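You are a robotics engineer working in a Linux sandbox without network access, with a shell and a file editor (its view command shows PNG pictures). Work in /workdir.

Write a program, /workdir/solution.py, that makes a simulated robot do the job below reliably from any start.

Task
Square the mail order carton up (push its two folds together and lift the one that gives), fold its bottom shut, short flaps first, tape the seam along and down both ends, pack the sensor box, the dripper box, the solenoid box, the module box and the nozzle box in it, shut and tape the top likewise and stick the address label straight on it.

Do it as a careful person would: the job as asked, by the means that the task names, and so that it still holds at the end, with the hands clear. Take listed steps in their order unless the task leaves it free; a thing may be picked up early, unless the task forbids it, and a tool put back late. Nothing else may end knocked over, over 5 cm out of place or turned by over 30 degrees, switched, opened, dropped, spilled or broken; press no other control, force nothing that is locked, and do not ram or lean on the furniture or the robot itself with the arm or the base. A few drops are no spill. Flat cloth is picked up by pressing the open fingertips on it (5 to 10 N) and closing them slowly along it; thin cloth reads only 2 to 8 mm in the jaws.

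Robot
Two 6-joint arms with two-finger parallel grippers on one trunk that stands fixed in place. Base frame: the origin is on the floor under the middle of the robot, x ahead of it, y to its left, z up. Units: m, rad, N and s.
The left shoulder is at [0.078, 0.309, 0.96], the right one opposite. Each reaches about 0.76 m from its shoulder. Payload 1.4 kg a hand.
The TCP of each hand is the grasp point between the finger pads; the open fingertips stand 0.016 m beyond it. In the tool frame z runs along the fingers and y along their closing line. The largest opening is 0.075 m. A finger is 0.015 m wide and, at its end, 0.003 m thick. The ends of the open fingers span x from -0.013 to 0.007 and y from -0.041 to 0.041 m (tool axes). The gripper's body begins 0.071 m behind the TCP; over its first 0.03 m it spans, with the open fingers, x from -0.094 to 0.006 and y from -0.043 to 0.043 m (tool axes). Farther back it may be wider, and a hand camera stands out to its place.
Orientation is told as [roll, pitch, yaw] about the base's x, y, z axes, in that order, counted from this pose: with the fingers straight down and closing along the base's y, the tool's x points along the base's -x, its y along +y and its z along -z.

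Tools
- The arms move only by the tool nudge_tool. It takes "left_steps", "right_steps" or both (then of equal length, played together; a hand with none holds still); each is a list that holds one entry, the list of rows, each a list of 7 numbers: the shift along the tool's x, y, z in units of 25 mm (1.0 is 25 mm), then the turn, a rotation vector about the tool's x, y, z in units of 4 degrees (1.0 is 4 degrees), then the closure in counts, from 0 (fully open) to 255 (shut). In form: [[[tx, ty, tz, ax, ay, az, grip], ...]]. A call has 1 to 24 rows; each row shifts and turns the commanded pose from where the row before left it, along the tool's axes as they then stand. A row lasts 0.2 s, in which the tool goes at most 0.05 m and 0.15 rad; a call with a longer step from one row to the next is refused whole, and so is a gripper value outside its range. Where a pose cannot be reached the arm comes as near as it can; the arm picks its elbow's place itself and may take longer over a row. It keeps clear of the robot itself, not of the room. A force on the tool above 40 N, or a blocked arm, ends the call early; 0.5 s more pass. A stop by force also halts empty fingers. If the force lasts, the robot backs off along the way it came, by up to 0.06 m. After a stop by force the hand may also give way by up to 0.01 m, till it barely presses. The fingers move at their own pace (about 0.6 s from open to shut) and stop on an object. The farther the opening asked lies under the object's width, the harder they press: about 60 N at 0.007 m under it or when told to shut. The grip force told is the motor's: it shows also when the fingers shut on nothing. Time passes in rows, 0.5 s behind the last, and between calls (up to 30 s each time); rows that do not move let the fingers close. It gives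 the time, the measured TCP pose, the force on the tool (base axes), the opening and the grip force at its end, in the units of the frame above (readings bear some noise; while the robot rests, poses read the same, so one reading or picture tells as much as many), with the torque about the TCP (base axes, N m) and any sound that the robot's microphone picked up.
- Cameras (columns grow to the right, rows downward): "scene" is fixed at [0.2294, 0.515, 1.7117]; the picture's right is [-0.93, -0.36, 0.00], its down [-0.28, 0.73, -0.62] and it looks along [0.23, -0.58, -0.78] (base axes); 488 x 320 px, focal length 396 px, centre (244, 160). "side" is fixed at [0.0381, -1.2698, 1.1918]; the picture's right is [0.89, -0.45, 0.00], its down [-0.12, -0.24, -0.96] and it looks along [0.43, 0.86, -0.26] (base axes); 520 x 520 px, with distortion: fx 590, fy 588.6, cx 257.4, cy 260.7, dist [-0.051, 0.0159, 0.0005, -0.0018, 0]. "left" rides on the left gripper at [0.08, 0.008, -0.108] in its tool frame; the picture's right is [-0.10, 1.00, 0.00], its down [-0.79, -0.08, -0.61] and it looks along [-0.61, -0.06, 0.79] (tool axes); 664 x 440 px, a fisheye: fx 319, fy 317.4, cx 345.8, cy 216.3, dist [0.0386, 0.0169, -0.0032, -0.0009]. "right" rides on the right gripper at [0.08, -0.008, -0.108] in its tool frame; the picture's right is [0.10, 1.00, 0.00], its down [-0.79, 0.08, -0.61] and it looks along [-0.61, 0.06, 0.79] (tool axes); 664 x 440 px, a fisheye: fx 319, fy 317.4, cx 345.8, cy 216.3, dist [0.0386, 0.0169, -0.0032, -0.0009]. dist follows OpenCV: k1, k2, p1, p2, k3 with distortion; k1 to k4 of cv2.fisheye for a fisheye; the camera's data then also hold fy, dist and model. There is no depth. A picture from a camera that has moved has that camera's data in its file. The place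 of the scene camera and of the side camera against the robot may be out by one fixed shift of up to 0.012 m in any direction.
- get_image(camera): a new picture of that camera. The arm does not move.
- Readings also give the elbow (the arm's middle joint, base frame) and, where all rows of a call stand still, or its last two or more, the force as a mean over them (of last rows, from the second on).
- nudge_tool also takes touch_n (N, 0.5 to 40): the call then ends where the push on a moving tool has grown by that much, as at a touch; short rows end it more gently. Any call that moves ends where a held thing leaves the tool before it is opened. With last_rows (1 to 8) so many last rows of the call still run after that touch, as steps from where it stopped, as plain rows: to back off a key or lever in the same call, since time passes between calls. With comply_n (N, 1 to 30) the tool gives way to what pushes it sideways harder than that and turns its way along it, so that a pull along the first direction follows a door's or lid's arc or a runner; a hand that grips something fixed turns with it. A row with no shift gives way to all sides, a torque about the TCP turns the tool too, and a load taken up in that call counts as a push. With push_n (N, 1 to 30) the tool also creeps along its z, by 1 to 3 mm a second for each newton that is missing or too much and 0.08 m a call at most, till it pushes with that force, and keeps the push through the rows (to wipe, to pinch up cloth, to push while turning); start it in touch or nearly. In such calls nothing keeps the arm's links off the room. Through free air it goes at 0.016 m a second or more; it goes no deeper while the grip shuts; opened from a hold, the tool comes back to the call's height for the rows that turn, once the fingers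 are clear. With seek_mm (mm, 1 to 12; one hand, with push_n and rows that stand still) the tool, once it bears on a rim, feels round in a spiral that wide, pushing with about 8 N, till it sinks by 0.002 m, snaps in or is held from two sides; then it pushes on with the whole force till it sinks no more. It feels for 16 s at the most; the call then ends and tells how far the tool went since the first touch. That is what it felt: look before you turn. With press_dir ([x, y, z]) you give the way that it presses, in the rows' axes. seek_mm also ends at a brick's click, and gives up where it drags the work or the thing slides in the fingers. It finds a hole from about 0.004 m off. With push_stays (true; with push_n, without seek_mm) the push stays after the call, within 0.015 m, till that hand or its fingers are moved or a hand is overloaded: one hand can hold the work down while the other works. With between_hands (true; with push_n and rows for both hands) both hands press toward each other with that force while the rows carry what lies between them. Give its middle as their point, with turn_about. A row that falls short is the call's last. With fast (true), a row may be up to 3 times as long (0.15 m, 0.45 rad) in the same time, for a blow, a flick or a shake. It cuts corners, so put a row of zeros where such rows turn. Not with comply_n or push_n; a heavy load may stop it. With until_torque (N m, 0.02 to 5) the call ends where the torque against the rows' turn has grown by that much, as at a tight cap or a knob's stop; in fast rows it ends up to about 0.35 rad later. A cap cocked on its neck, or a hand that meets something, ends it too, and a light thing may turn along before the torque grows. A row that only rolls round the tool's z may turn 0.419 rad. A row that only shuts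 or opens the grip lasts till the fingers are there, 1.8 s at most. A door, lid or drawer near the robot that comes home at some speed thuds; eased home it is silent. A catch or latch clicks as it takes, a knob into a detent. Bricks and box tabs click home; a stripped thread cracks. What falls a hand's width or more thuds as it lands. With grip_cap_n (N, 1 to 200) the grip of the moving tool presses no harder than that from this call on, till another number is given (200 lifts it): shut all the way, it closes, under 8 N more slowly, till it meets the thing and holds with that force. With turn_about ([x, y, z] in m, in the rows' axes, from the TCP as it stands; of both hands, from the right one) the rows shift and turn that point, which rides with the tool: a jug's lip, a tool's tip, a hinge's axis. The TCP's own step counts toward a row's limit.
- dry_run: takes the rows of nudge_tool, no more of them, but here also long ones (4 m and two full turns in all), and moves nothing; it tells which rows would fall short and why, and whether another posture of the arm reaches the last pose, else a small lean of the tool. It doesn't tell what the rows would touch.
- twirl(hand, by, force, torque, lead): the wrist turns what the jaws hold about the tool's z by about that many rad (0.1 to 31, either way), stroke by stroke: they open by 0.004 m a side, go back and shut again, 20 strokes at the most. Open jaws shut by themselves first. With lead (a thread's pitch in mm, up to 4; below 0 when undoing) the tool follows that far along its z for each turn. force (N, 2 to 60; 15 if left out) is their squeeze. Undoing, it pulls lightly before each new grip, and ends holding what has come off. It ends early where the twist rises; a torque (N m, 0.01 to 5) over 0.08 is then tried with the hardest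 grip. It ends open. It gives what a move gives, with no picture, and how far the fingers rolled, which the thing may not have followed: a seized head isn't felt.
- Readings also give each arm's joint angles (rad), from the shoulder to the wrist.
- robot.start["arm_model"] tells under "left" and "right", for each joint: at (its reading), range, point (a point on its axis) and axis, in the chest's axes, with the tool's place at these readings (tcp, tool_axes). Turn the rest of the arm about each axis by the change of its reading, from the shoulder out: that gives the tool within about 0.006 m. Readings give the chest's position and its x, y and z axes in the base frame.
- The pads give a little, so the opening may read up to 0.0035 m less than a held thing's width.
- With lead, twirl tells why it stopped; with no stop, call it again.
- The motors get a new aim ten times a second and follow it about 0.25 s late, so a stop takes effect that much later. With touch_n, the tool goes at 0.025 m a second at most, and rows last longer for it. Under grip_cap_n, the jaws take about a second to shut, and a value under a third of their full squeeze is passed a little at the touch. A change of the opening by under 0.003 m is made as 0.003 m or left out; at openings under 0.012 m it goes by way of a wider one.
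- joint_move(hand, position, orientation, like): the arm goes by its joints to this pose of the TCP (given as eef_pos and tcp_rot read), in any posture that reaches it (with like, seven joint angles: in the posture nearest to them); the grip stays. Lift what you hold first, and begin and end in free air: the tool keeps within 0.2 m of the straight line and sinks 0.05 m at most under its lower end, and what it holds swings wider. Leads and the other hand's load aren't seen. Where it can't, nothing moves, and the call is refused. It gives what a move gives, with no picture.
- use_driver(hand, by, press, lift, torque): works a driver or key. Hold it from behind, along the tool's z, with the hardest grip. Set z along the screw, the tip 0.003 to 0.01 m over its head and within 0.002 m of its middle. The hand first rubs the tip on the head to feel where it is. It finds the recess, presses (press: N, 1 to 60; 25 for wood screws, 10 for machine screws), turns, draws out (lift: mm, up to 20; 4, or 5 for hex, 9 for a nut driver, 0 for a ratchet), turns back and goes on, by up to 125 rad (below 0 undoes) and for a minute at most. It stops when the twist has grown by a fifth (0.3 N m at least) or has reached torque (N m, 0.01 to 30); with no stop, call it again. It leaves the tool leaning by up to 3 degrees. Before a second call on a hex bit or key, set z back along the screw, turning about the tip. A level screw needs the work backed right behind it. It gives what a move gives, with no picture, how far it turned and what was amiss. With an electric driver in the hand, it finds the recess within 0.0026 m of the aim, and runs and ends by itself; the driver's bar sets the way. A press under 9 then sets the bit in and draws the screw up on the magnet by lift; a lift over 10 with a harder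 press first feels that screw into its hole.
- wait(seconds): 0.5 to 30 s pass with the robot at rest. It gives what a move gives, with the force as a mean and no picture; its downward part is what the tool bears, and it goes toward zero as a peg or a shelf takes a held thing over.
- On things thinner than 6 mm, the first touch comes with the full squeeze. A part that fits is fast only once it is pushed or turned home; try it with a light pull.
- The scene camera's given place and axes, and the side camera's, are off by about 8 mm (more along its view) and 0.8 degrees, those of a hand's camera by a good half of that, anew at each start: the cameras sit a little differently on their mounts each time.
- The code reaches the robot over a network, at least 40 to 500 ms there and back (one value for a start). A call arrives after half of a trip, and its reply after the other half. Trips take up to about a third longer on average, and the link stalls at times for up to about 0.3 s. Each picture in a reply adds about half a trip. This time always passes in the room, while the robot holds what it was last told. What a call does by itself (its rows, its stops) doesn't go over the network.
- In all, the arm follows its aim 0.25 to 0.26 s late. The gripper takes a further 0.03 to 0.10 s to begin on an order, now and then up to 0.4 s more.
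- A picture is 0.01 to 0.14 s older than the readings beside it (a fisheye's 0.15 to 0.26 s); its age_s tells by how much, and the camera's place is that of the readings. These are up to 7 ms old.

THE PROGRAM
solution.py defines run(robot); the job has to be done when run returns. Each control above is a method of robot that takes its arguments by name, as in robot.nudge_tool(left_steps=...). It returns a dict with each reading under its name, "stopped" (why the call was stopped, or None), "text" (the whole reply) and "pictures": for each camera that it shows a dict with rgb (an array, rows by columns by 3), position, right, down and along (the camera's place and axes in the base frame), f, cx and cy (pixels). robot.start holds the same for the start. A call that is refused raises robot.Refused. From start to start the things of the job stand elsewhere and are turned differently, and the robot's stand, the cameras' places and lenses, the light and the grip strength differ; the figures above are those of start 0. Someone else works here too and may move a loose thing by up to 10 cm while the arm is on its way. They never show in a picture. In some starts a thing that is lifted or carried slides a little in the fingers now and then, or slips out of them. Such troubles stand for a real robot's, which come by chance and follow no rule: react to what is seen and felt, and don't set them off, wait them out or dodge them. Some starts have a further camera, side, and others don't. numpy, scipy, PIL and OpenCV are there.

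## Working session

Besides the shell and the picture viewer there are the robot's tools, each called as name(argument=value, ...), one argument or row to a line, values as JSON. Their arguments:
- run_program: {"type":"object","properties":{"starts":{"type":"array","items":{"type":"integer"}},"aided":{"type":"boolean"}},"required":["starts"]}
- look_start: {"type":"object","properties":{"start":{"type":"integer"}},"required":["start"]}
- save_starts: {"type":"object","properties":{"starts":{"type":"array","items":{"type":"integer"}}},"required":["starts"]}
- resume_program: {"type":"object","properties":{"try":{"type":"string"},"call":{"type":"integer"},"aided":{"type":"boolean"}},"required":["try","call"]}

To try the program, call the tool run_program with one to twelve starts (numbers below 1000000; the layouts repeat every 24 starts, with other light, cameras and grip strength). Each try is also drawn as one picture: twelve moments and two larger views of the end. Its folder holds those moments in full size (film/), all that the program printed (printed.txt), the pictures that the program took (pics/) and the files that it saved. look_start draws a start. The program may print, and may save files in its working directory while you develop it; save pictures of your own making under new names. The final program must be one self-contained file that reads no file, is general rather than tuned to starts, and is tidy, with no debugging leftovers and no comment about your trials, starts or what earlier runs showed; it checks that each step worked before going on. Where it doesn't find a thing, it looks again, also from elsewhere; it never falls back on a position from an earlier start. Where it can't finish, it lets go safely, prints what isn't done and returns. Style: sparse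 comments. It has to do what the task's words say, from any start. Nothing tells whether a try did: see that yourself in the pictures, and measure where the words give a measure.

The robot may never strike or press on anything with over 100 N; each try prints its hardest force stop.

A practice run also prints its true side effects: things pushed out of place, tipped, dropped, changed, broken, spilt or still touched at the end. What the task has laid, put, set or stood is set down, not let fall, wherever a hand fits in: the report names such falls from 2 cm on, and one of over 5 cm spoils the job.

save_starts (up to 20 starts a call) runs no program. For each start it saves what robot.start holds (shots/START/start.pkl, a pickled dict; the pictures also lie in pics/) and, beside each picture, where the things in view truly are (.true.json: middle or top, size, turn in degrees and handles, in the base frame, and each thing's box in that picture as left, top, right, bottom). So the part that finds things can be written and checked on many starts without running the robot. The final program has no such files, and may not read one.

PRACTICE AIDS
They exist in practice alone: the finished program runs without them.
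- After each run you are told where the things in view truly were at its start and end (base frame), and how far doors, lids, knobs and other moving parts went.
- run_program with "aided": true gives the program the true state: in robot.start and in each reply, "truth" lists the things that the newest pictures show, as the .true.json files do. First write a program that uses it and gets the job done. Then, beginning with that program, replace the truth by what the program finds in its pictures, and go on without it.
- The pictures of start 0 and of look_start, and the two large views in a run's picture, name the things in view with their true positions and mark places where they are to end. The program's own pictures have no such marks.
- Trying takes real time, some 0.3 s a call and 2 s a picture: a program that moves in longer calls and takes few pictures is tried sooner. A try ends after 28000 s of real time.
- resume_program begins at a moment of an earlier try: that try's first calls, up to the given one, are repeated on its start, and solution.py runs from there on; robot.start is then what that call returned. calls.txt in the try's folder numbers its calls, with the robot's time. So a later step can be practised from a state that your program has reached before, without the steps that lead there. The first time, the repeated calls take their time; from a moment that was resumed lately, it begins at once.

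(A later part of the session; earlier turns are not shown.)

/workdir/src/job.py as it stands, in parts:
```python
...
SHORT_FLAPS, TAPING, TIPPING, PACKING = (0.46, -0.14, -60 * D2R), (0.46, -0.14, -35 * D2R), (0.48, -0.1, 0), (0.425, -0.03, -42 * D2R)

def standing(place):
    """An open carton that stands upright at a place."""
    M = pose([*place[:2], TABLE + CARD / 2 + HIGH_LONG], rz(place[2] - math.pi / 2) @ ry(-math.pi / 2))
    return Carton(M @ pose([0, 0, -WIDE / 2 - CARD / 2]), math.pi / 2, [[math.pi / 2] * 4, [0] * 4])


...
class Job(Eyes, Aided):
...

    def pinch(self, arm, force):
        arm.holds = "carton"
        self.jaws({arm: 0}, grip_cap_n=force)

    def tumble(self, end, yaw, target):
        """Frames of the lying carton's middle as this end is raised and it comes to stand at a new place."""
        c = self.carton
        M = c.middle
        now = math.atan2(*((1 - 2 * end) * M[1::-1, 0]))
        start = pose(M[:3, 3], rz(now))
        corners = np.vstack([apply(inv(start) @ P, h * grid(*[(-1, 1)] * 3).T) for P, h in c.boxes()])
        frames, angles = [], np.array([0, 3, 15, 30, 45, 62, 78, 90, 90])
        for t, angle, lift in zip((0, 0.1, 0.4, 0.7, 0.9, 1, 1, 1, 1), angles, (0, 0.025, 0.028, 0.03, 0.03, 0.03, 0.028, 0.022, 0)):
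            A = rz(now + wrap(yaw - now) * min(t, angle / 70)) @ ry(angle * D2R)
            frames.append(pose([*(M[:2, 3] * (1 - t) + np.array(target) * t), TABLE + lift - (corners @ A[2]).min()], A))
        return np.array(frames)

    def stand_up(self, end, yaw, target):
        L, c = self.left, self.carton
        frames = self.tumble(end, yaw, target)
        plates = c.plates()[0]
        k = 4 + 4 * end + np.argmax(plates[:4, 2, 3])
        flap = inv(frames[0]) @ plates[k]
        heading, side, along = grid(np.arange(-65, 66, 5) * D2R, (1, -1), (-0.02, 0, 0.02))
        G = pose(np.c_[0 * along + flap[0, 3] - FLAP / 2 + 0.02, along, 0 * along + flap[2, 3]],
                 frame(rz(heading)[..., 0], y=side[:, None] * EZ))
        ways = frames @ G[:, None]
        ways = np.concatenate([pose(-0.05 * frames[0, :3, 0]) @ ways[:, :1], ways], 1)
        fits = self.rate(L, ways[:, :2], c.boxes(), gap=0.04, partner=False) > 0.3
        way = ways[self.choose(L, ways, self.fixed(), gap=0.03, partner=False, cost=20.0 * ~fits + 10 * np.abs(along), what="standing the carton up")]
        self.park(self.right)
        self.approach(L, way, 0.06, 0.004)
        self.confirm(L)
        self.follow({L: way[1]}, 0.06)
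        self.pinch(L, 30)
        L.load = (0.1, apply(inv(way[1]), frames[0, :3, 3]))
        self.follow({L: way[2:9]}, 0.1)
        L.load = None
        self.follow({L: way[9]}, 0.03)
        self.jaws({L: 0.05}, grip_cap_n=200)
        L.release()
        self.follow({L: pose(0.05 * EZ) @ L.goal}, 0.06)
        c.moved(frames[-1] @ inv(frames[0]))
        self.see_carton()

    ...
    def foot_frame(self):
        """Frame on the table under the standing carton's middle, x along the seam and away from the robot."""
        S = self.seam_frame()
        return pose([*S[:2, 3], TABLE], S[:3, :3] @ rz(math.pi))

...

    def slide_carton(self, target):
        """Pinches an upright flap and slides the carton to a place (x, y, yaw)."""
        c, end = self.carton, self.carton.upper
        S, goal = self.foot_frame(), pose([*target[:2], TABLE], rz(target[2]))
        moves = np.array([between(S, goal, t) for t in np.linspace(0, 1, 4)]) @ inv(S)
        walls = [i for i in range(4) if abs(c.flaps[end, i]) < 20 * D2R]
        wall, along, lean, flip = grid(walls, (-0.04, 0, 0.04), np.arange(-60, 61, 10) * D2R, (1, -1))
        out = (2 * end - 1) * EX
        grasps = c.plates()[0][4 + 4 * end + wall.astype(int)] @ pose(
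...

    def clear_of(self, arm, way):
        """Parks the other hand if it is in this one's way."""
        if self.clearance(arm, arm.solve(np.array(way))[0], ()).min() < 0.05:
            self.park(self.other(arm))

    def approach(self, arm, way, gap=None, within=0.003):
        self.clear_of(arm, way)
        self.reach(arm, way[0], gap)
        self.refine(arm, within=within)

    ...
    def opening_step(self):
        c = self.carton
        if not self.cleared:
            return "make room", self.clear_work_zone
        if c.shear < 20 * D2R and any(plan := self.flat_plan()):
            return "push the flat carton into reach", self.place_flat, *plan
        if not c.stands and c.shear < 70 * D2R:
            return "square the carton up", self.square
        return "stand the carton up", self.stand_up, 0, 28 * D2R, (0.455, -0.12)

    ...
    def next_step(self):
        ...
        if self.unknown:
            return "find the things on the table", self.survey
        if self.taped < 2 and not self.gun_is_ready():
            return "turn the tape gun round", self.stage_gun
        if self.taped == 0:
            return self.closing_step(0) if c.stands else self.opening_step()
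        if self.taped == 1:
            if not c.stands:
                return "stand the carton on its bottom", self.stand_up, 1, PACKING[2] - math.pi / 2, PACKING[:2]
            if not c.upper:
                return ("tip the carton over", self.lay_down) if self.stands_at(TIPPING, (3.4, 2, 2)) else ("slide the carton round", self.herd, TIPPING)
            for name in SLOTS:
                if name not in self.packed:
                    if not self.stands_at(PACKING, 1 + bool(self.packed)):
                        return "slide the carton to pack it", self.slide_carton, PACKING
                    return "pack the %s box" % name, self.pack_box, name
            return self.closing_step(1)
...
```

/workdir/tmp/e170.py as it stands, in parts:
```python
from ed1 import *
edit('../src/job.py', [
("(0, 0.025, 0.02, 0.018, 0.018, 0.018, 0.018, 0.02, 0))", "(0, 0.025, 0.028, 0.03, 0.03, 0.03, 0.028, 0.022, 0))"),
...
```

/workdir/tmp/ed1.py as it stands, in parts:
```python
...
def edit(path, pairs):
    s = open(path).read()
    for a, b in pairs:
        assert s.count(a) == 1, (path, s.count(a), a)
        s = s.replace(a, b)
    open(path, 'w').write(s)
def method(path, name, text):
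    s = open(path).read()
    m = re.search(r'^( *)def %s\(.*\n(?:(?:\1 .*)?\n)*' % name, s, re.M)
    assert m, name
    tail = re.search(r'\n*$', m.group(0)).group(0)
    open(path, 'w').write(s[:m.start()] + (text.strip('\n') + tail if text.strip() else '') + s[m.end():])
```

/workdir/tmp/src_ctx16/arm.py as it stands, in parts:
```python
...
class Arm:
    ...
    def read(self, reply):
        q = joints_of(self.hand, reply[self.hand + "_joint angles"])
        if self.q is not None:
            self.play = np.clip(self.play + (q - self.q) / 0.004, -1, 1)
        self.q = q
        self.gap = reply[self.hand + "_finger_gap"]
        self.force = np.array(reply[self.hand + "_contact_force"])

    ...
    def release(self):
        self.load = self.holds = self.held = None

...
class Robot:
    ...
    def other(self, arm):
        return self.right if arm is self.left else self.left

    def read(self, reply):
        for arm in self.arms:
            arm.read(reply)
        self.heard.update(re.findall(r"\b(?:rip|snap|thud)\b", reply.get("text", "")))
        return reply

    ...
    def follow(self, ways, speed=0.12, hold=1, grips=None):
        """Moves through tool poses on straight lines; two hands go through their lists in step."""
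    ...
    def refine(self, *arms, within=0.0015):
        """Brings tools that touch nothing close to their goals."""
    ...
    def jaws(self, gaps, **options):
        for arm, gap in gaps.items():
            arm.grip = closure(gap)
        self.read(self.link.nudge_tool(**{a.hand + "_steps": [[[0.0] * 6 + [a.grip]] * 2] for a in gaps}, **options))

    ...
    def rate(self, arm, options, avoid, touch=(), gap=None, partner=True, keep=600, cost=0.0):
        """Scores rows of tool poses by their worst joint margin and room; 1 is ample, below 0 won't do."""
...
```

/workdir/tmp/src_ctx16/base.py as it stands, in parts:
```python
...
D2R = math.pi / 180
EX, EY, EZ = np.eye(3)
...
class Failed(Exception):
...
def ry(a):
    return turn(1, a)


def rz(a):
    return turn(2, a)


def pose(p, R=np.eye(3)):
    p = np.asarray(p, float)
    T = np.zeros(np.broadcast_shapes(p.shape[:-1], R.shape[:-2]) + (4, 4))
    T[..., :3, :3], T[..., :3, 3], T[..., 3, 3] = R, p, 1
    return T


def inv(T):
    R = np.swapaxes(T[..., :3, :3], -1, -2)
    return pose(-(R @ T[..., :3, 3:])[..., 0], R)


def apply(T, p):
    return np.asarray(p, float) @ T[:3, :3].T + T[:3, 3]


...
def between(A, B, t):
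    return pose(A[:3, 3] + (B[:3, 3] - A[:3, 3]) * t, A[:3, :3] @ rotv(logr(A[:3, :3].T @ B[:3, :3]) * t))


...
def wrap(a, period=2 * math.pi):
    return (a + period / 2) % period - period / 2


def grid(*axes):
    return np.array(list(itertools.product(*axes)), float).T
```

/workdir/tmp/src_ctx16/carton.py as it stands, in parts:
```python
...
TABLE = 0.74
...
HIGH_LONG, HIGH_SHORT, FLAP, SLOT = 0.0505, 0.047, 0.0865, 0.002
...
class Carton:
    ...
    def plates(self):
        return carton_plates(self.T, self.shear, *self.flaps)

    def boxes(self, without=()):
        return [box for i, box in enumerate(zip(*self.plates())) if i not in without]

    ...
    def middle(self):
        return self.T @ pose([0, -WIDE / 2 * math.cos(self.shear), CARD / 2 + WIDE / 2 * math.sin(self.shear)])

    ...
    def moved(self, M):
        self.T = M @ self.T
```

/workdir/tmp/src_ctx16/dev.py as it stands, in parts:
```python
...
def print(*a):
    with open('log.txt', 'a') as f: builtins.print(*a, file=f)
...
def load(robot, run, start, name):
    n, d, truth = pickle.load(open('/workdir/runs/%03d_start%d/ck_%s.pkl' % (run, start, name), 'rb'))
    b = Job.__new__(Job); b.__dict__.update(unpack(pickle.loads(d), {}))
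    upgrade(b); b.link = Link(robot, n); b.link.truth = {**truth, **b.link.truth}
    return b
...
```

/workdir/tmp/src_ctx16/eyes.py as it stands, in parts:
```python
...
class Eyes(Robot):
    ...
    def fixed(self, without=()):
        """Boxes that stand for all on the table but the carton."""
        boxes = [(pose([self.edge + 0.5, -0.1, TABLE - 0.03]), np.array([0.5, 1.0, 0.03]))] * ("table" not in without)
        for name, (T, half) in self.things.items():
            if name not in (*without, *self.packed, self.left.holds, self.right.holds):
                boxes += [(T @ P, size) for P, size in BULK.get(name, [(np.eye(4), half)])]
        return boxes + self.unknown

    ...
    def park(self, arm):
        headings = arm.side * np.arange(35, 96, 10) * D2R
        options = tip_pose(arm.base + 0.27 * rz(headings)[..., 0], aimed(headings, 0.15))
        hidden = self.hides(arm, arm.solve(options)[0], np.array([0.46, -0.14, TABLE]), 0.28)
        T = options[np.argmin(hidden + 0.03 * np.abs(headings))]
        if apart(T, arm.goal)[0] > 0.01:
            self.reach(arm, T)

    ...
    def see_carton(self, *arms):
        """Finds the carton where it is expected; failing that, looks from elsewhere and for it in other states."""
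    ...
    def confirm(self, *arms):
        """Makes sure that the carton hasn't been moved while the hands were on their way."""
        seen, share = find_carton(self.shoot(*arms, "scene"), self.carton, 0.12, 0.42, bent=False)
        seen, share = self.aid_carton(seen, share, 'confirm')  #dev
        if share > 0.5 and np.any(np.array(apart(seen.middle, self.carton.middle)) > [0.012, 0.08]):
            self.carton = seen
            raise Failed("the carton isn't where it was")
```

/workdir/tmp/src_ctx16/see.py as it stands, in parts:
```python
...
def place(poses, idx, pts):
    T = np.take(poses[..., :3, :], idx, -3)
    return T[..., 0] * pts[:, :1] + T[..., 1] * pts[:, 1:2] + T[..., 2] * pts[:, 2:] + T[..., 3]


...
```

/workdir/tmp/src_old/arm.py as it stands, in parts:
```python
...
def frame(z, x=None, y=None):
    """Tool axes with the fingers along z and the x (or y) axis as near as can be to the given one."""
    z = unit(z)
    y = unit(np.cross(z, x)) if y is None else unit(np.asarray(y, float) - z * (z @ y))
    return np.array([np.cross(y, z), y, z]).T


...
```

```bash
cd /workdir && grep -n "stand the carton" runs/076_start11/log.txt | head -3; awk '/stand the carton/{f=1} f' runs/076_start11/log.txt | cut -c1-260 | head -24; grep -n "def find_carton" -A48 src/see.py; cat src/aid.py | sed -n 1,78p
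```

```text
69:[204 395s] == stand the carton up
73:Couldn't stand the carton up: a move was stopped
[204 395s] == stand the carton up
  [209] confirm lies 0.579 -0.190 yaw -18 sh 90 fl [0 0 0 0] [0 0 0 0] | share 0.92 err 1 mm 0.4 deg sh -0 [0 0 0 0]
      [212] TEXT stopped in row 7 (left hand): the held thing left the tool; the commanded pose is now the measured one
stopped: stopped in row 7 (left hand): the held thing left the tool; the commanded pose is now the measured one [] [('left', array([-0.72,  0.56,  0.39, -2.44,  0.65,  1.47]), array([ 1.8, -1.5,  0.2]))]
Couldn't stand the carton up: a move was stopped
[214 418s] == look things over
  [221] see lies 0.471 -0.169 yaw -82 sh 89 fl [ 1  0 -5  0] [1 0 0 0] | share 0.24 err 39 mm 122.0 deg sh -1 [-1  0  5  0] BAD
  [226] see lies 0.470 -0.169 yaw -82 sh 89 fl [ 1  0 -5  0] [1 0 0 0] | share 0.29 err 90 mm 120.4 deg sh -87 [-1  0  5  0] BAD
  [231] see lies 0.470 -0.169 yaw -82 sh 89 fl [ 1  0 -5  0] [1 0 0 0] | share 0.23 err 8 mm 90.0 deg sh -1 [-1  0  5  0] BAD
  [236] see lies 0.470 -0.169 yaw -82 sh 89 fl [ 1  0 -5  0] [1 0 0 0] | share 0.26 err 12 mm 90.0 deg sh -4 [-1  0  5  0] BAD
Couldn't look things over: the carton isn't found
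[236 466s] == look things over
  [241] see lies 0.470 -0.169 yaw -82 sh 89 fl [ 1  0 -5  0] [1 0 0 0] | share 0.22 err 38 mm 122.8 deg sh 0 [-1  0  5  0] BAD
  [246] see lies 0.470 -0.169 yaw -82 sh 89 fl [ 1  0 -5  0] [1 0 0 0] | share 0.39 err 13 mm 90.0 deg sh 1 [-1  0  5  0] BAD
  [251] see lies 0.457 -0.190 yaw -71 sh 84 fl [ 1  0 -5  0] [1 0 0 0] TILT 6 | share 0.17 err 15 mm 90.0 deg sh 2 [ 18 142   3 -10] BAD
  [256] see lies 0.457 -0.190 yaw -71 sh 84 fl [ 1  0 -5  0] [1 0 0 0] TILT 6 | share 0.26 err 12 mm 90.1 deg sh 0 [116  45   8 107] BAD
Couldn't look things over: the carton isn't found
[256 510s] == look things over
  [261] see lies 0.457 -0.190 yaw -71 sh 84 fl [ 1  0 -5  0] [1 0 0 0] TILT 6 | share 0.07 err 119 mm 141.7 deg sh 3 [-1  0  0  0] BAD
  [266] see lies 0.446 -0.192 yaw -71 sh 80 fl [ 1  1 -5  1] [1 0 0 0] TILT 10 | share 0.30 err 77 mm 125.2 deg sh -78 [-1  0  0  0] BAD
  [271] see lies 0.427 -0.200 yaw -71 sh 69 fl [ 1  1 -5  0] [1 0 0 0] TILT 21 | share 0.24 err 40 mm 179.8 deg sh 1 [-1  0  0  0] BAD
  [276] see lies 0.416 -0.203 yaw -70 sh 64 fl [ 1  1 -5  0] [1 0 0 0] TILT 26 | share 0.13 err 111 mm 145.8 deg sh -62 [-1  0  0  0] BAD
Couldn't look things over: the carton isn't found
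[276 556s] == look things over
314:def find_carton(shots, guess, reach, turn, bent=True):
315-    """The carton near where and how it is expected, and the share of its outline found."""
316-    halves = guess.plates()[1]
317-    springy = bent and not guess.stands and not guess.taped and guess.shear > FLAT
318-    open_top = guess.stands and guess.taped <= guess.upper
319-    sigma = [0.015, 0.015, 0.1, 0.2 if springy else 1e-4 if guess.shear == FLAT else 0.04]
320-
321-    def scanned(carton):
322-        M = pose(carton.middle[:3, 3])
323-        points = face_points(inv(M) @ carton.plates()[0], halves, 240)
324-        x, score = scan(shots, points, ON_CARD, lambda X: M @ planar(X), [*area((0, 0), reach, 0.024), around(0, turn, 0.14)])[0]
325-        return altered(carton, np.r_[x, 0]), score
326-
327-    def fitted(carton, sigma, spans, inner=False):
328-        x, _, share = fit(shots, lambda x: altered(carton, x).plates()[0], halves, sigma, CARD_COLOURS, spans, inner=inner)
329-        return altered(carton, x), share
330-
331-    shears = np.unique(np.maximum(guess.shear + np.array([0, -0.3, 0.3, -0.6, -0.9, -1.2, -3] if springy else [0]), FLAT))
332-    starts = guess, surest(scanned(guess.but(shear=shear)) for shear in shears)[0]
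333-    carton = surest(fitted(start, sigma, (0.016, 0.008, 0.005)) for start in starts)[0]
334-    if open_top and bent:
335-        angles = np.arange(-21, 142, 3) * D2R
336-        for wall in (0, 2, 1, 3) * 2:
337-            doubt = np.minimum(((angles - guess.flaps[guess.upper, wall]) / 0.6) ** 2, 1)
338-            carton = carton.folded(carton.upper, (wall,), angles[np.argmax(flap_evidence(shots, carton, wall, angles) - 0.15 * doubt)])
339-    carton, share = fitted(carton, sigma + [0.05] * 4 * open_top, (0.008, 0.004, 0.003), carton.stands)
340-    return carton.but(shear=FLAT) if carton.shear < 0.12 else carton, share
341-
342-
343-def tape_contrast(shot, S, along, up, normal):
344-    """How much the seam's band differs from the card beside it on a patch of the shut carton; 0 where that isn't in view."""
345-    x, z, y = grid(along, up, (-0.042, -0.035, -0.01, 0, 0.01, 0.035, 0.042))
346-    points, band = apply(S, np.c_[x, y, z]), np.abs(y) < 0.02
347-    uv = shot.project(points)
348-    seen = ~among("dark", "hidden")[shot.kinds(uv)] & (unit(shot.T[:3, 3] - points) @ S[:3, :3] @ normal > 0.15)
349-    if min((seen & band).sum(), (seen & ~band).sum()) < 6:
350-        return 0.0
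351-    tone = shot.sample(shot.tone, uv)[0]
352-    return norm(np.median(tone[seen & band], 0) - np.median(tone[seen & ~band], 0))


GOT = []
def truth_carton(seen, guess, G):
    c = guess.but(); got = set()
    for n, t in seen.items():
        w = n.split()
        if w[0] != 'carton' or 'now' not in t: continue
        if w[2] == 'wall': c.shear = (180 - t['now'] if w[1] == 'back' else t['now']) * D2R
        else: c.flaps[int(w[2] == 'top'), WALLS.index(w[1])] = t['now'] * D2R; got.add((int(w[2] == 'top'), WALLS.index(w[1])))
    idx, P = ([0], [seen['carton']['centre']]) if 'carton' in seen else ([], [])
    for n, t in seen.items():
        w = n.split()
        if w[0] == 'carton' and 'now' in t:
            idx.append(WALLS.index(w[1]) + {'wall': 0, 'bottom': 4, 'top': 8}[w[2]]); P.append(t['centre'])
    if len(idx) < 4: return None
    loc = c.but(T=np.eye(4)).plates()[0][idx, :3, 3]; P = np.array(P)
    R = Rot.align_vectors(P - P.mean(0), loc - loc.mean(0))[0].as_matrix()
    c.T = G @ pose(P.mean(0) - R @ loc.mean(0), R); GOT[:] = got
    return c
def level(c):
    """the true carton, set level on its nearest face; and its tilt"""
    R = c.T[:3, :3]; k = np.argmax(np.abs(R[2])); v = R[:, k] * np.sign(R[2, k]); a = np.cross(v, EZ); tilt = math.asin(norm(a))
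    if tilt > 0.15: return c, tilt
    M = pose(c.middle[:3, 3]); d = c.but(T=M @ pose(np.zeros(3), rotv(a)) @ inv(M) @ c.T)
    low = min(P[2, 3] - np.abs(P[2, :3]) @ half for P, half in d.boxes())
    if not d.stands: low = min(P[2, 3] - np.abs(P[2, :3]) @ half for P, half in d.boxes()[:4])
    return d.but(T=pose((TABLE - low) * EZ) @ d.T), tilt
def carton_error(c, t):
    d = (c.middle - t.middle)[:3, 3] * 1e3; a = logr(c.T[:3, :3] @ t.T[:3, :3].T) / D2R
    return norm(d[:2]), norm(a), (c.shear - t.shear) / D2R, ((c.flaps - t.flaps)[t.upper] / D2R).round().astype(int)
def say(c):
    m = c.middle; k = 1 if c.stands else 0
    return '%s %.3f %.3f yaw %.0f sh %.0f fl %s %s' % (('lies', 'up%d' % c.upper)[c.stands], *m[:2, 3], wrap(math.atan2(m[1, k], m[0, k]) / D2R, 180), c.shear / D2R, *(c.flaps / D2R).round().astype(int))
NAMES = {'gun': 'red tape gun', 'feeder': 'address label', **{n: n + ' box' for n in BOXES}}
class Aided:
    """compares with the true state, and puts it in place of finds that are far off"""
    override = False
    def aid_frame(self):
        t = truth_carton(self.link.truth, self.carton, np.eye(4))
        self.G = self.carton.T @ inv(level(t)[0].T) if t else np.eye(4)
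    def aid_lift(self, *a): pass
    def aid_step(self, words):
        self.tag = words; save(self, str(self.link.n)); print('[%d %.0fs] == %s' % (self.link.n, self.link.t, words))
    def aid_carton(self, c, share, how):
        if not self.link.aided:
            print('  [%d] %s %.2f %s' % (self.link.n, how, share, say(c))); return c, share
        t = truth_carton(self.link.fresh, self.carton, self.G)
        if t is None or (how == 'see' and t.stands and len({g for g in GOT if g[0] == t.upper}) < 4):
            self.link.get_image(camera='side' if 'side' in self.link.start['pictures'] else 'scene'); t = truth_carton(self.link.fresh, self.carton, self.G)
        if t is None: print('  no truth'); return c, share
        t, tilt = level(t); e = carton_error(c, t)
        bad = e[0] > 5 or e[1] > 2.5 or abs(e[2]) > 4 or share < 0.65 or (how == 'see' and t.stands and np.abs(e[3]).max() > 8)
        print('  [%d] %s %s%s | share %.2f err %.0f mm %.1f deg sh %.0f %s%s' % (self.link.n, how, say(t), ' TILT %.0f' % (tilt / D2R) * (tilt > 0.04), share, *e, ' BAD' * bool(bad)))
        with open('finds.pkl', 'ab') as f: pickle.dump((self.link.n, how, (t.T, t.shear, t.flaps), (c.T, c.shear, c.flaps), share), f)
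        return (t.but(), 1.0) if bad and self.override else (c, share)
    def aid_thing(self, name, T, half, share, old=None):
        t = self.link.fresh.get(NAMES.get(name)) or (old is None and self.link.truth.get(NAMES.get(name)))
        if not t: print('  [%d] %s %.2f %s' % (self.link.n, name, share, T[:2, 3])); return T, half, share
        Q = self.G @ pose(t['centre'], rz((t['yaw'] + 90 * (name == 'feeder')) * D2R))
        if name in BOXES and Q[:3, 0] @ (T if old is None else old)[:3, 0] < 0: Q = Q @ pose(np.zeros(3), rz(math.pi))
        d, a = apart(T, Q); bad = d > 0.009 or a > 0.12 or share < 0.45
        print('  [%d] %s %s %s | share %.2f err %.0f mm %.0f deg%s%s' % (self.link.n, 'seek' if old is None else 'glance', name, Q[:3, 3], share, d * 1e3, a / D2R, ' BAD' * bool(bad), '' if old is None else ' moved %.0f' % (apart(Q, old)[0] * 1e3)))
        return (Q, self.things[name][1], 1.0) if bad and self.override and old is not None else (T, half, share)
    def aid_gun(self, x, share):
        t = self.link.fresh.get(NAMES['gun']); true = None
        if t:
            gun = self.right.T @ inv(self.grasp); v = np.array(t['centre']) - t['handles'][0]; true = round(math.atan2(v @ gun[:3, 2], v @ gun[:3, 0]) / D2R, 1)
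        print('  [%d] gun check' % self.link.n, (x[:3] * 1e3).round(1), round(x[3] / D2R, 1), 'true', true, 'share %.2f' % share)
    def aid_note(self, tag, *arms):
        if not self.link.aided: return
        keep, self.tag = self.tag, tag; self.shoot(*arms, 'scene'); self.tag = keep
        t = truth_carton(self.link.fresh, self.carton, self.G); out = say(t) if t and not arms else ''
        for arm in self.arms:
            h = self.link.fresh.get(NAMES.get({'label': 'feeder'}.get(arm.holds, arm.holds)))
            if h: out += ' %s off %s' % (arm.holds, (1e3 * (apply(inv(arm.T), apply(self.G, h['centre'])) - (inv(self.grasp)[:3, 3] if arm.holds != 'label' else 0))).round())
        if tag == 'packed': out = ' '.join('%s %s' % (n[:3], (1e3 * apply(inv(self.slot(n, self.carton)), apply(self.G, h['centre']))).round()) for n in self.packed if (h := self.link.fresh.get(NAMES[n])))
        print('  [%d] %s %s' % (self.link.n, tag, out))
```

```bash
cd /workdir && sed -n 365,446p src/job.py; grep -n "def in_the_way" -A18 src/job.py; cat src/dev.py | sed -n 1,96p | cut -c1-220
```

```text
    def reach_both(self, goals, gap=None):
        """Brings both hands to their poses, first the one whose place isn't taken by the other."""
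        order = sorted(goals, key=lambda arm: -self.clearance(arm, arm.solve(goals[arm])[0], ()))
        self.clear_of(order[0], goals[order[0]][None])
        for arm in order:
            self.reach(arm, goals[arm], gap[arm] if isinstance(gap, dict) else gap)

    def foot_frame(self):
        """Frame on the table under the standing carton's middle, x along the seam and away from the robot."""
        S = self.seam_frame()
        return pose([*S[:2, 3], TABLE], S[:3, :3] @ rz(math.pi))

    def carton_place(self):
        F = self.foot_frame()
        return np.r_[F[:2, 3], math.atan2(F[1, 0], F[0, 0])]

    def wall_way(self, arm, frames, high, offs, what):
        """Tool poses that keep both open fingertips on the long wall at the arm's side, as the carton goes through frames."""
        inward, about, lean = grid((1, -1), np.arange(-40, 41, 10) * D2R, np.arange(15, 76, 5) * D2R)
        normal = -arm.side * EY
        A = frame(normal * np.cos(lean)[:, None] - ry(about)[..., 2] * np.sin(lean)[:, None], x=inward[:, None] * normal)
        tips = high * EZ - np.outer(WIDE / 2 + CARD + np.array(offs), normal)
        local = tip_pose(tips, A[:, None])
        shape = self.carton.but(T=inv(self.foot_frame()) @ self.carton.T)
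        hull = np.vstack([PALM, FINGER[2:]])
        room = (box_distance(hull[:, :3] @ np.swapaxes(A, 1, 2) + local[:, np.argmin(offs), None, :3, 3], shape.boxes()) - hull[:, 3]).min(-1)
        cost = 20.0 * (room < 0.003) + 1.0 * (inward > 0) + 0.5 * np.abs(about) + 0.3 * lean
        options = frames @ local
        k = self.choose(arm, options, self.fixed(), (), 0.075, False, cost, what)
        print('wall', arm.hand, inward[k], about[k] / D2R, lean[k] / D2R, room[k])  #dev
        return options[k]

    def herd(self, target):
        """Slides the standing carton to a place (x, y, yaw) between the fingertips of both hands."""
        start, goal = self.foot_frame(), pose([*target[:2], TABLE], rz(target[2]))
        frames = np.array([between(start, goal, t) for t in (0, 0, 0, 0.33, 0.67, 1, 1)])
        high = 0.065 if self.carton.upper else 0.11
        ways = {arm: self.wall_way(arm, frames, high, (0.04, 0.01, 0, 0, 0, 0, 0.03), "sliding the carton") for arm in self.arms}
        self.reach_both({arm: way[0] for arm, way in ways.items()}, 0.075)
        self.confirm(*self.arms)
        self.follow({arm: way[1] for arm, way in ways.items()}, 0.08)
        self.refine(*self.arms, within=0.003)
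        for k in range(2, 6):
            for arm in self.arms:
                arm.push = -min(2.5 * k - 2.5, 5) * arm.side * frames[k, :3, 1]
            self.follow({arm: way[k] for arm, way in ways.items()}, 0.05, hold=0)
        for arm in self.arms:
            arm.push = None
        self.follow({arm: way[6] for arm, way in ways.items()}, 0.06)
        self.carton.moved(goal @ inv(start))
        self.see_carton()

    def lay_down(self):
        """Tips the standing carton over onto the right hand, which stops its foot and then lets it down."""
        L, R, c, F = self.left, self.right, self.carton, self.foot_frame()
        foot = F @ pose([0, -WIDE / 2 - CARD, 0])
        tilts = foot @ pose(np.zeros(3), rx(np.array([0, 0, 0, 11, 24, 36, 48]) * D2R))
        tips = [apply(T, [0, WIDE + 2 * CARD + off, high]) for T, off, high in
                zip(tilts, (0.04, 0.01, 0, 0, 0, 0, 0), (0.14, 0.14, 0.14, 0.145, 0.15, 0.152, 0.154))]
        states = [c.but(T=T @ inv(foot) @ c.T) for T in tilts]
        push = self.tip_way(L, tips, -tilts[:, :3, 1], states, range(12), None, "tipping the carton")
        tips = apply(foot, [[0, -y, z] for y, z in ((0.04, 0.04), (0.005, 0.016), (0.05, 0.016), (0.12, 0.014), (0.2, 0.01), (0.23, 0.02))])
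        heading, lean, roll = grid(np.arange(-50, 11, 5), np.arange(40, 71, 5), np.arange(-120, 121, 15)) * D2R
        A = aimed(heading + math.pi / 2, lean, roll)
        hull = A @ FINGER_HULL.T
        ramp = np.arctan2(hull[:, 2], -hull[:, 1]).max(-1)
        table, *rest = self.fixed()
        stop = self.thread(R, tip_pose(tips[:, None], F[:3, :3] @ A), [rest] * 6, [[table]] * 6, 0, None, 3 * ramp, "letting the carton down")
        hull = F[:3, :3].T @ stop[:, :3, :3] @ FINGER_HULL.T; print('ramp', np.arctan2(hull[:, 2], -hull[:, 1]).max(-1) / D2R)  #dev
        self.reach_both({L: push[0], R: stop[0]}, 0)
        self.confirm(L, R)
        self.follow({L: push[1], R: stop[1]}, 0.06)
        self.refine(L, R, within=0.003)
        self.follow({L: push[2:5]}, 0.05)
        self.follow({R: stop[2]}, 0.06)
        self.follow({L: push[5:]}, 0.04)
        self.follow({R: stop[3]}, 0.06)
        self.follow({R: stop[4:]}, 0.05)
        c.moved(foot @ pose(np.zeros(3), rx(math.pi / 2)) @ inv(foot))
        self.see_carton()

818:    def in_the_way(self, name):
819-        P, half = self.things[name]
820-        near = box_distance(apply(P, grid((-1, 0, 1), (-1, 0, 1), (0,)).T * half), self.work_zone()).min() < 0.005
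821-        return near or self.packing_grasp(name, standing(PACKING))[2] < 0.1
822-
823-    def work_zone(self):
824-        half = np.array([LONG / 2 + 0.015, WIDE / 2 + 0.015, 0.1])
825-        zone = [(pose([x, y, TABLE], rz(yaw)), half) for x, y, yaw in (SHORT_FLAPS, TAPING, TIPPING, PACKING)]
826-        return zone + [(self.carton.T, np.array([HIGH_LONG + FLAP, LONG / 2 + 0.025, 0.1]))] * bool(self.carton.shear < 0.5)
827-
828-    def clear_work_zone(self):
829-        """Moves the boxes that are in the way, or that couldn't be taken later, to spots beside the work."""
830-        for _ in range(3):
831-            for name in sorted(SLOTS, key=lambda name: -self.things[name][0][1, 3]):
832-                if self.in_the_way(name):
833-                    self.restage(name)
834-        self.cleared = True
835-
836-    def slot_way(self, name, grasp):


import pickle, os, time
np.set_printoptions(precision=3, suppress=True, linewidth=200)
import builtins
def print(*a):
    with open('log.txt', 'a') as f: builtins.print(*a, file=f)
class Link:
    def __init__(self, robot, n=0):
        self.robot, self.n, self.start, self.Refused = robot, n, robot.start, robot.Refused
        self.truth, self.fresh, self.t, self.known = {}, {}, 0, set(); self.aided = 'truth' in robot.start
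        self.note(robot.start)
    def note(self, r):
        for t in r.get('truth', []) or []:
            self.truth[t['name'].replace('mail order ', '')] = self.fresh[t['name'].replace('mail order ', '')] = t
    def __getattr__(self, name):
        def call(**kw):
            r = getattr(self.robot, name)(**kw)
            self.n += 1; self.last = r; self.t = r.get('time_s', self.t)
            if name == 'get_image': self.note(r)
            else: self.fresh = {}
            for line in r['text'].split('\n'):
                key = ''.join(ch for ch in line if ch.isalpha())[:40]
                if 'heard' in line: print('      [%d] %s' % (self.n, line))
                elif key not in self.known and not line.startswith(('left_', 'right_', 'chest', 'time_s')) and name != 'get_image': self.known.add(key); print('      [%d] TEXT %s' % (self.n, line[:250]))
            return r
        return call

def save(b, name):
    d = {k: v for k, v in b.__dict__.items() if k not in ('link', 'last_fit')}
    pickle.dump((b.link.n, pack(d), b.link.truth), open('ck_%s.pkl' % name, 'wb'))
def pack(d):
    import io
    class P(pickle.Pickler):
        def reducer_override(self, o):
            if type(o).__name__ in ('Arm', 'Carton', 'View'): return (dict, ([('_cls', type(o).__name__)] + list(o.__dict__.items()),))
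            return NotImplemented
    f = io.BytesIO(); P(f).dump(d); return f.getvalue()
def unpack(o, memo):
    if isinstance(o, dict) and '_cls' in o:
        if id(o) not in memo:
            x = memo[id(o)] = object.__new__(globals()[o['_cls']]); x.__dict__.update({k: unpack(v, memo) for k, v in o.items() if k != '_cls'})
        return memo[id(o)]
    if isinstance(o, dict): return {k: unpack(v, memo) for k, v in o.items()}
    if isinstance(o, (list, tuple)): return type(o)(unpack(v, memo) for v in o)
    return o
def upgrade(b):
    taped = b.__dict__.pop('taped', None); fresh = Job(type('L', (), {'start': pickle.load(open('/workdir/shots/0/start.pkl', 'rb'))}))
    if taped is not None and b.carton: b.carton = Carton(b.carton.T, b.carton.shear, b.carton.flaps, taped)
    for k, v in vars(fresh).items(): b.__dict__.setdefault(k, v)
    for a, f in zip(b.arms, fresh.arms):
        for k, v in vars(f).items(): a.__dict__.setdefault(k, v)
def load(robot, run, start, name):
    n, d, truth = pickle.load(open('/workdir/runs/%03d_start%d/ck_%s.pkl' % (run, start, name), 'rb'))
    b = Job.__new__(Job); b.__dict__.update(unpack(pickle.loads(d), {}))
    upgrade(b); b.link = Link(robot, n); b.link.truth = {**truth, **b.link.truth}
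    return b
def guarded(b):
    import traceback
    try: b.work()
    except Exception: print(traceback.format_exc())
    print('END t %.0f cpu %.0f taped %d packed %d gun %d label %d' % (b.link.t, time.process_time(), b.taped, len(b.packed), b.gun_home, b.labelled))
def pics(b,tag,cams=('side',)):
    for c in cams:
        r=b.link.get_image(camera=c); cv2.imwrite('%s_%s.png'%(tag,c),r['pictures'][c]['rgb'][...,::-1])
def errs(b):
    for a in b.arms:
        if a.hand[0] in getattr(b, 'shown', 'lr'): print('     ', a.hand[0], 'err mm', ((a.T - a.goal)[:3, 3] * 1e3).round(0), 'deg', (logr(a.T[:3, :3] @ a.goal[:3, :3].T) / D2R).round(0), 'F', a.force, 'gap', a.gap)
def felt(a):
    pts, axes, T = chain(a.hand, a.q)
    J = np.cross(axes, apply(T, a.point) - pts)
    tau = STIFF * (a.q_cmd - a.leads[a.way, np.arange(6)] - a.q) - (weight_torques(a.hand, a.q, a.load) - weight_torques(a.hand, a.q)) * -1
    w = np.array([1, .5, .6, 3, 4, 4.])
    return np.linalg.lstsq(J * w[:, None], tau * w, rcond=None)[0]
def peek(b,arm,target,eye_dir,dist,tag):
    """points the hand's camera at a target from a direction"""
    d=unit(eye_dir); roll,j1,j2=grid(np.arange(-180,180,15)*D2R,(-0.3,0,0.3),(-0.5,-0.25,0))
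    up=np.array([-d[1],d[0],0.]); C=pose(np.array(target)+d*dist,frame(-d,x=up)@rz(roll)@ry(j1)@rx(j2))
    T=C@inv(arm.mount); k=b.choose(arm,T[:,None],b.everything(),cost=abs(j1)+abs(j2))
    b.reach(arm,T[k]); r=b.link.get_image(camera=arm.hand); cv2.imwrite(tag+'.png',r['pictures'][arm.hand]['rgb'][...,::-1])

def record(b,shot,pic,spheres,reply):
    p={k:v for k,v in pic.items() if k!='rgb'}; c=b.carton
    d=dict(n=b.link.n,t=b.link.t,name=shot.name,pic=p,png=cv2.imencode('.png',pic['rgb'])[1],T=shot.T,spheres=spheres,tint=shot.tint,truth=reply.get('truth'),
           tag=getattr(b,'tag',''),carton=c and (c.T,c.shear,c.flaps.copy()),states={a.hand:a.state() for a in b.arms},goals={a.hand:a.goal for a in b.arms},tools={a.hand:a.T for a in b.arms},things=dict(b.things),holds=
    with open('shots.pkl','ab') as f: pickle.dump(d,f)

def aim_of(arm, reply):
    pts, axes, T = chain(arm.hand, arm.q)
    tau = (np.cross(axes, T[:3, 3] - pts) * reply[arm.hand + '_contact_force']).sum(-1) + axes @ reply[arm.hand + '_moment']
    return arm.q - tau / STIFF
def resume(robot, options):
    """loads the checkpoint whose joint readings fit"""
    def off(o):
        b = load(robot, *o); return sum(norm(a.q - joints_of(a.hand, robot.start[a.hand + '_joint angles'])) for a in b.arms)
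    return load(robot, *min(options, key=off))
```

```bash
cd /workdir && python3 - <<'EOF'
import pickle, numpy as np
np.set_printoptions(precision=3,suppress=True)
f=open('runs/076_start11/finds.pkl','rb')
while True:
    try: n,how,t,c,share=pickle.load(f)
    except EOFError: break
    if 205<n<237: print(n,how,'true',t[0][:3].tolist().__repr__()[:0],t[0][:3,3],'x',t[0][:3,0],'z',t[0][:3,2],'found',c[0][:3,3],c[0][:3,0],c[0][:3,2],round(share,2))
EOF
cat tmp/sv.py | head -30; grep -n "def altered" -A14 src/see.py; grep -n "def seam_frame" -A6 src/job.py
```

```text
209 confirm true  [ 0.579 -0.19   0.742] x [ 0.951 -0.309 -0.   ] z [-0. -0.  1.] found [ 0.579 -0.189  0.742] [ 0.953 -0.303  0.   ] [0. 0. 1.] 0.92
221 see true  [ 0.556 -0.157  0.863] x [-0.14  0.99 -0.  ] z [-0.99 -0.14 -0.  ] found [ 0.508 -0.155  0.742] [0.997 0.08  0.   ] [0. 0. 1.] 0.24
226 see true  [ 0.556 -0.157  0.863] x [-0.137  0.991 -0.   ] z [-0.991 -0.137 -0.   ] found [ 0.521 -0.15   0.742] [0.992 0.126 0.   ] [0. 0. 1.] 0.29
231 see true  [ 0.556 -0.157  0.863] x [-0.137  0.991 -0.   ] z [-0.991 -0.137 -0.   ] found [ 0.561 -0.162  0.877] [-0. -0.  1.] [-0.993 -0.118 -0.   ] 0.23
236 see true  [ 0.556 -0.157  0.863] x [-0.137  0.991 -0.   ] z [-0.991 -0.137 -0.   ] found [ 0.56  -0.162  0.877] [-0. -0.  1.] [-0.993 -0.12  -0.   ] 0.26
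# sv.py run start n... : pictures and their classes
import sys; sys.path.insert(0,'/workdir/tmp')
from vis import *
from builtins import print
ims=[]; run=int(sys.argv[1])
for spec in sys.argv[2:]:
    s,ns=spec.split(':'); L=logged(run,int(s)); lo,hi=(list(map(int,ns.split('-')))*2)[:2] if '-' in ns else (int(ns),)*2
    for d in L:
        if lo<=d['n']<=hi:
            sh=shot_of(d); im=draw(sh,Carton(*d['carton']).boxes()) if d['carton'] else sh.rgb.copy(); cv2.putText(im,'%s:%d'%(s,d['n']),(4,22),0,0.8,(255,255,0),2); ims+=[im]+[PAL[sh.kind]]*('K' in os.environ)
sheet(ims,int(os.environ.get('C',3)),'tmp/o.png',int(os.environ.get('H',290)))
286:def altered(carton, x):
287-    """The carton shifted, turned and sheared by the first four of x, and its upper flaps bent by the rest."""
288-    M, flaps = pose(carton.middle[:3, 3]), carton.flaps.copy()
289-    flaps[carton.upper, :len(x) - 4] += x[4:]
290-    carton = carton.but(shear=carton.shear + x[3], flaps=flaps)
291-    return carton.but(T=M @ planar(x) @ inv(M) @ carton.T)
292-
293-
294-def flap_evidence(shots, carton, wall, angles):
295-    """How well the pictures bear out each of these angles of an upper flap."""
296-    end, (poses, halves) = carton.upper, carton.plates()
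297-    k, out = 4 + 4 * end + wall, 2 * end - 1
298-    hinge = poses[wall] @ pose(out * halves[wall, 0] * EX)
299-    frames, wide = hinge @ pose(np.zeros(3), ry(-out * angles)), halves[k, 1]
300-    free, sides = grid((FLAP,), np.linspace(-0.92, 0.92, 18) * wide, (0,)).T, grid(np.linspace(0.03, FLAP, 7), (-wide, wide), (0,)).T
547:    def seam_frame(self):
548-        """Frame on the middle of the shut flaps: x along the seam toward the left, z up."""
549-        M = self.carton.middle
550-        yaw = wrap(math.atan2(M[1, 1], M[0, 1]) - 2.1, math.pi) + 2.1
551-        return pose([*M[:2, 3], M[2, 3] + HIGH_LONG + CARD / 2], rz(yaw))
552-
553-    def rolling(self, S, along, up, tilt):
```

```bash
cd /workdir && cp -r src tmp/src_ctx17 && cd tmp && cat > e171.py <<'EOF'
from ed1 import *
method('../src/job.py', 'pinch', '''    def pinch(self, arm, force):
        arm.holds = "carton"
        self.jaws({arm: 0}, grip_cap_n=force)

    def carry_way(self, flaps, choices):
        """Goes through lists of moves of the carton till a hand can do one by pinching one of these flaps: a score, the hand and its poses."""
        c, best = self.carton, (-np.inf, None, None)
        k, along, lean, flip = grid(flaps, (-0.025, 0, 0.025), np.arange(-65, 66, 5) * D2R, (1, -1))
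        out = np.sign(k - 7.5)[:, None]
        grasps = pose((FLAP / 2 - 0.02) * out * EX + np.outer(along, EY), frame(-out * rz(lean)[..., 0], y=flip[:, None] * EZ))
        grasps = c.plates()[0][k.astype(int), None] @ np.stack([pose(0.05 * out * EX) @ grasps, grasps], 1)
        costs = {arm: 8 * np.abs(along) + 0.1 * np.abs(lean) + 20.0 * (self.rate(arm, grasps, c.boxes(), gap=0.04, partner=False) < 0.3) for arm in self.arms}
        for moves, (arm, cost) in itertools.product(choices, costs.items()):
            ways = np.concatenate([grasps[:, :1], moves @ grasps[:, 1:], moves[-1] @ grasps[:, :1]], 1)
            score = self.rate(arm, ways, self.fixed(), gap=0.04, partner=False, keep=150, cost=cost) - cost
            if score.max() > best[0] + 0.1:
                best = score.max(), arm, ways[score.argmax()]
            if best[0] > 0.5:
                break
        print('   carry', best[1] and best[1].hand, round(best[0], 2))  #dev
        return best

    def carry(self, arm, way, load=None):
        """Pinches a flap and takes the carton along."""
        self.park(self.other(arm))
        self.approach(arm, way, 0.06, 0.004)
        self.confirm(arm)
        self.follow({arm: way[1]}, 0.06)
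        self.pinch(arm, 30 if load else 60)
        arm.load = load and (load, apply(inv(way[1]), self.carton.middle[:3, 3]))
        self.carton.moved(way[-2] @ inv(way[1]))
        self.follow({arm: way[2:-2]}, 0.09)
        arm.load = None
        self.follow({arm: way[-2]}, 0.03 if load else 0.08)
        if not load:
            self.refine(arm, within=0.004)
        self.jaws({arm: 0.05}, grip_cap_n=200)
        arm.release()
        self.follow({arm: way[-1]}, 0.06)
        self.see_carton()

    def slide(self, start, goal, flaps):
        """Slides the carton by a flap so that a frame on it comes to a goal, or as far as a hand can."""
        choices = [np.array([between(start, goal, t) for t in np.linspace(0, part, 5)[1:]]) @ inv(start) for part in (1, 0.6, 0.35, 0.2)]
        score, arm, way = self.carry_way(flaps, choices)
        if score < -0.5:
            raise Failed("no hand can take the carton to its place")
        self.carry(arm, way)

    def slide_carton(self, target):
        c = self.carton
        self.slide(self.foot_frame(), pose([*target[:2], TABLE], rz(target[2])), 4 + 4 * c.upper + np.flatnonzero(np.abs(c.flaps[c.upper]) < 20 * D2R))
''')
s=open('../src/job.py').read()
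i=s.rindex('    def slide_carton'); j=s.index('    def clear_of')
open('../src/job.py','w').write(s[:i]+s[j:])
method('../src/job.py', 'tumble', '''    def tumble(self, start, yaw, target):
        """Moves of the lying carton as it is raised about the far end of a frame at its middle, and comes to stand at a new place."""
        now = math.atan2(start[1, 0], start[0, 0])
        corners = np.vstack([apply(inv(start) @ P, h * grid(*[(-1, 1)] * 3).T) for P, h in self.carton.boxes()])
        frames = []
        for t, angle, lift in zip((0.1, 0.4, 0.7, 0.9, 1, 1, 1, 1), (3, 15, 30, 45, 62, 78, 90, 90), (0.025, 0.028, 0.03, 0.03, 0.03, 0.028, 0.022, 0)):
            A = rz(now + wrap(yaw - now) * min(t, angle / 70)) @ ry(angle * D2R)
            frames.append(pose([*(start[:2, 3] * (1 - t) + np.array(target) * t), TABLE + lift - (corners @ A[2]).min()], A))
        return np.array(frames) @ inv(start)
''')
method('../src/job.py', 'stand_up', '''    def stand_up(self, end, place):
        """Raises this end of the lying carton by its uppermost flap; if no hand can, slides the carton round first."""
        M, wall = self.carton.middle, np.argmax(self.carton.plates()[0][:4, 2, 3])
        start = pose(M[:3, 3], rz(math.atan2(*((1 - 2 * end) * M[1::-1, 0]))))
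        yaw = place[2] + math.pi / 2 * (1 - wall % 2)
        score, arm, way = self.carry_way([4 + 4 * end + wall], [self.tumble(start, yaw + turn * D2R, place[:2]) for turn in (0, -25, 25, -50, 50, -90, 90, 180)])
        if score > 0:
            self.carry(arm, way, 0.1)
        else:
            self.slide(start, pose([*LYING[:2], M[2, 3]], rz(LYING[2])), range(4 + 4 * self.taped + wall, 12, 4))
''')
edit('../src/job.py', [
("self.stand_up, 0, 28 * D2R, (0.455, -0.12)", "self.stand_up, 0, (0.455, -0.12, -62 * D2R)"),
("self.stand_up, 1, PACKING[2] - math.pi / 2, PACKING[:2]", "self.stand_up, 1, PACKING"),
("\n\n\ndef standing(place)", "\nLYING = (0.55, -0.22, -14 * D2R)\n\n\ndef standing(place)"),
])
EOF
python3 e171.py; cd ..; head -12 src/base.py; grep -n "def wrap" -A3 src/base.py; grep -n "def between" -A5 src/base.py; grep -n "def release" -A5 src/arm.py
```

```text
import collections
import itertools
import math
import re

import cv2
import numpy as np
from scipy.optimize import least_squares
from scipy.spatial.transform import Rotation as Rot

D2R = math.pi / 180
EX, EY, EZ = np.eye(3)
88:def wrap(a, period=2 * math.pi):
89-    return (a + period / 2) % period - period / 2
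90-
91-
80:def between(A, B, t):
81-    return pose(A[:3, 3] + (B[:3, 3] - A[:3, 3]) * t, A[:3, :3] @ rotv(logr(A[:3, :3].T @ B[:3, :3]) * t))
82-
83-
84-def apart(A, B):
85-    return norm(A[:3, 3] - B[:3, 3]), norm(logr(A[:3, :3].T @ B[:3, :3]))
99:    def release(self):
100-        self.load = self.holds = self.held = None
101-
102-    def heading(self, p):
103-        return math.atan2(p[1] - self.base[1], p[0] - self.base[0])
104-
```

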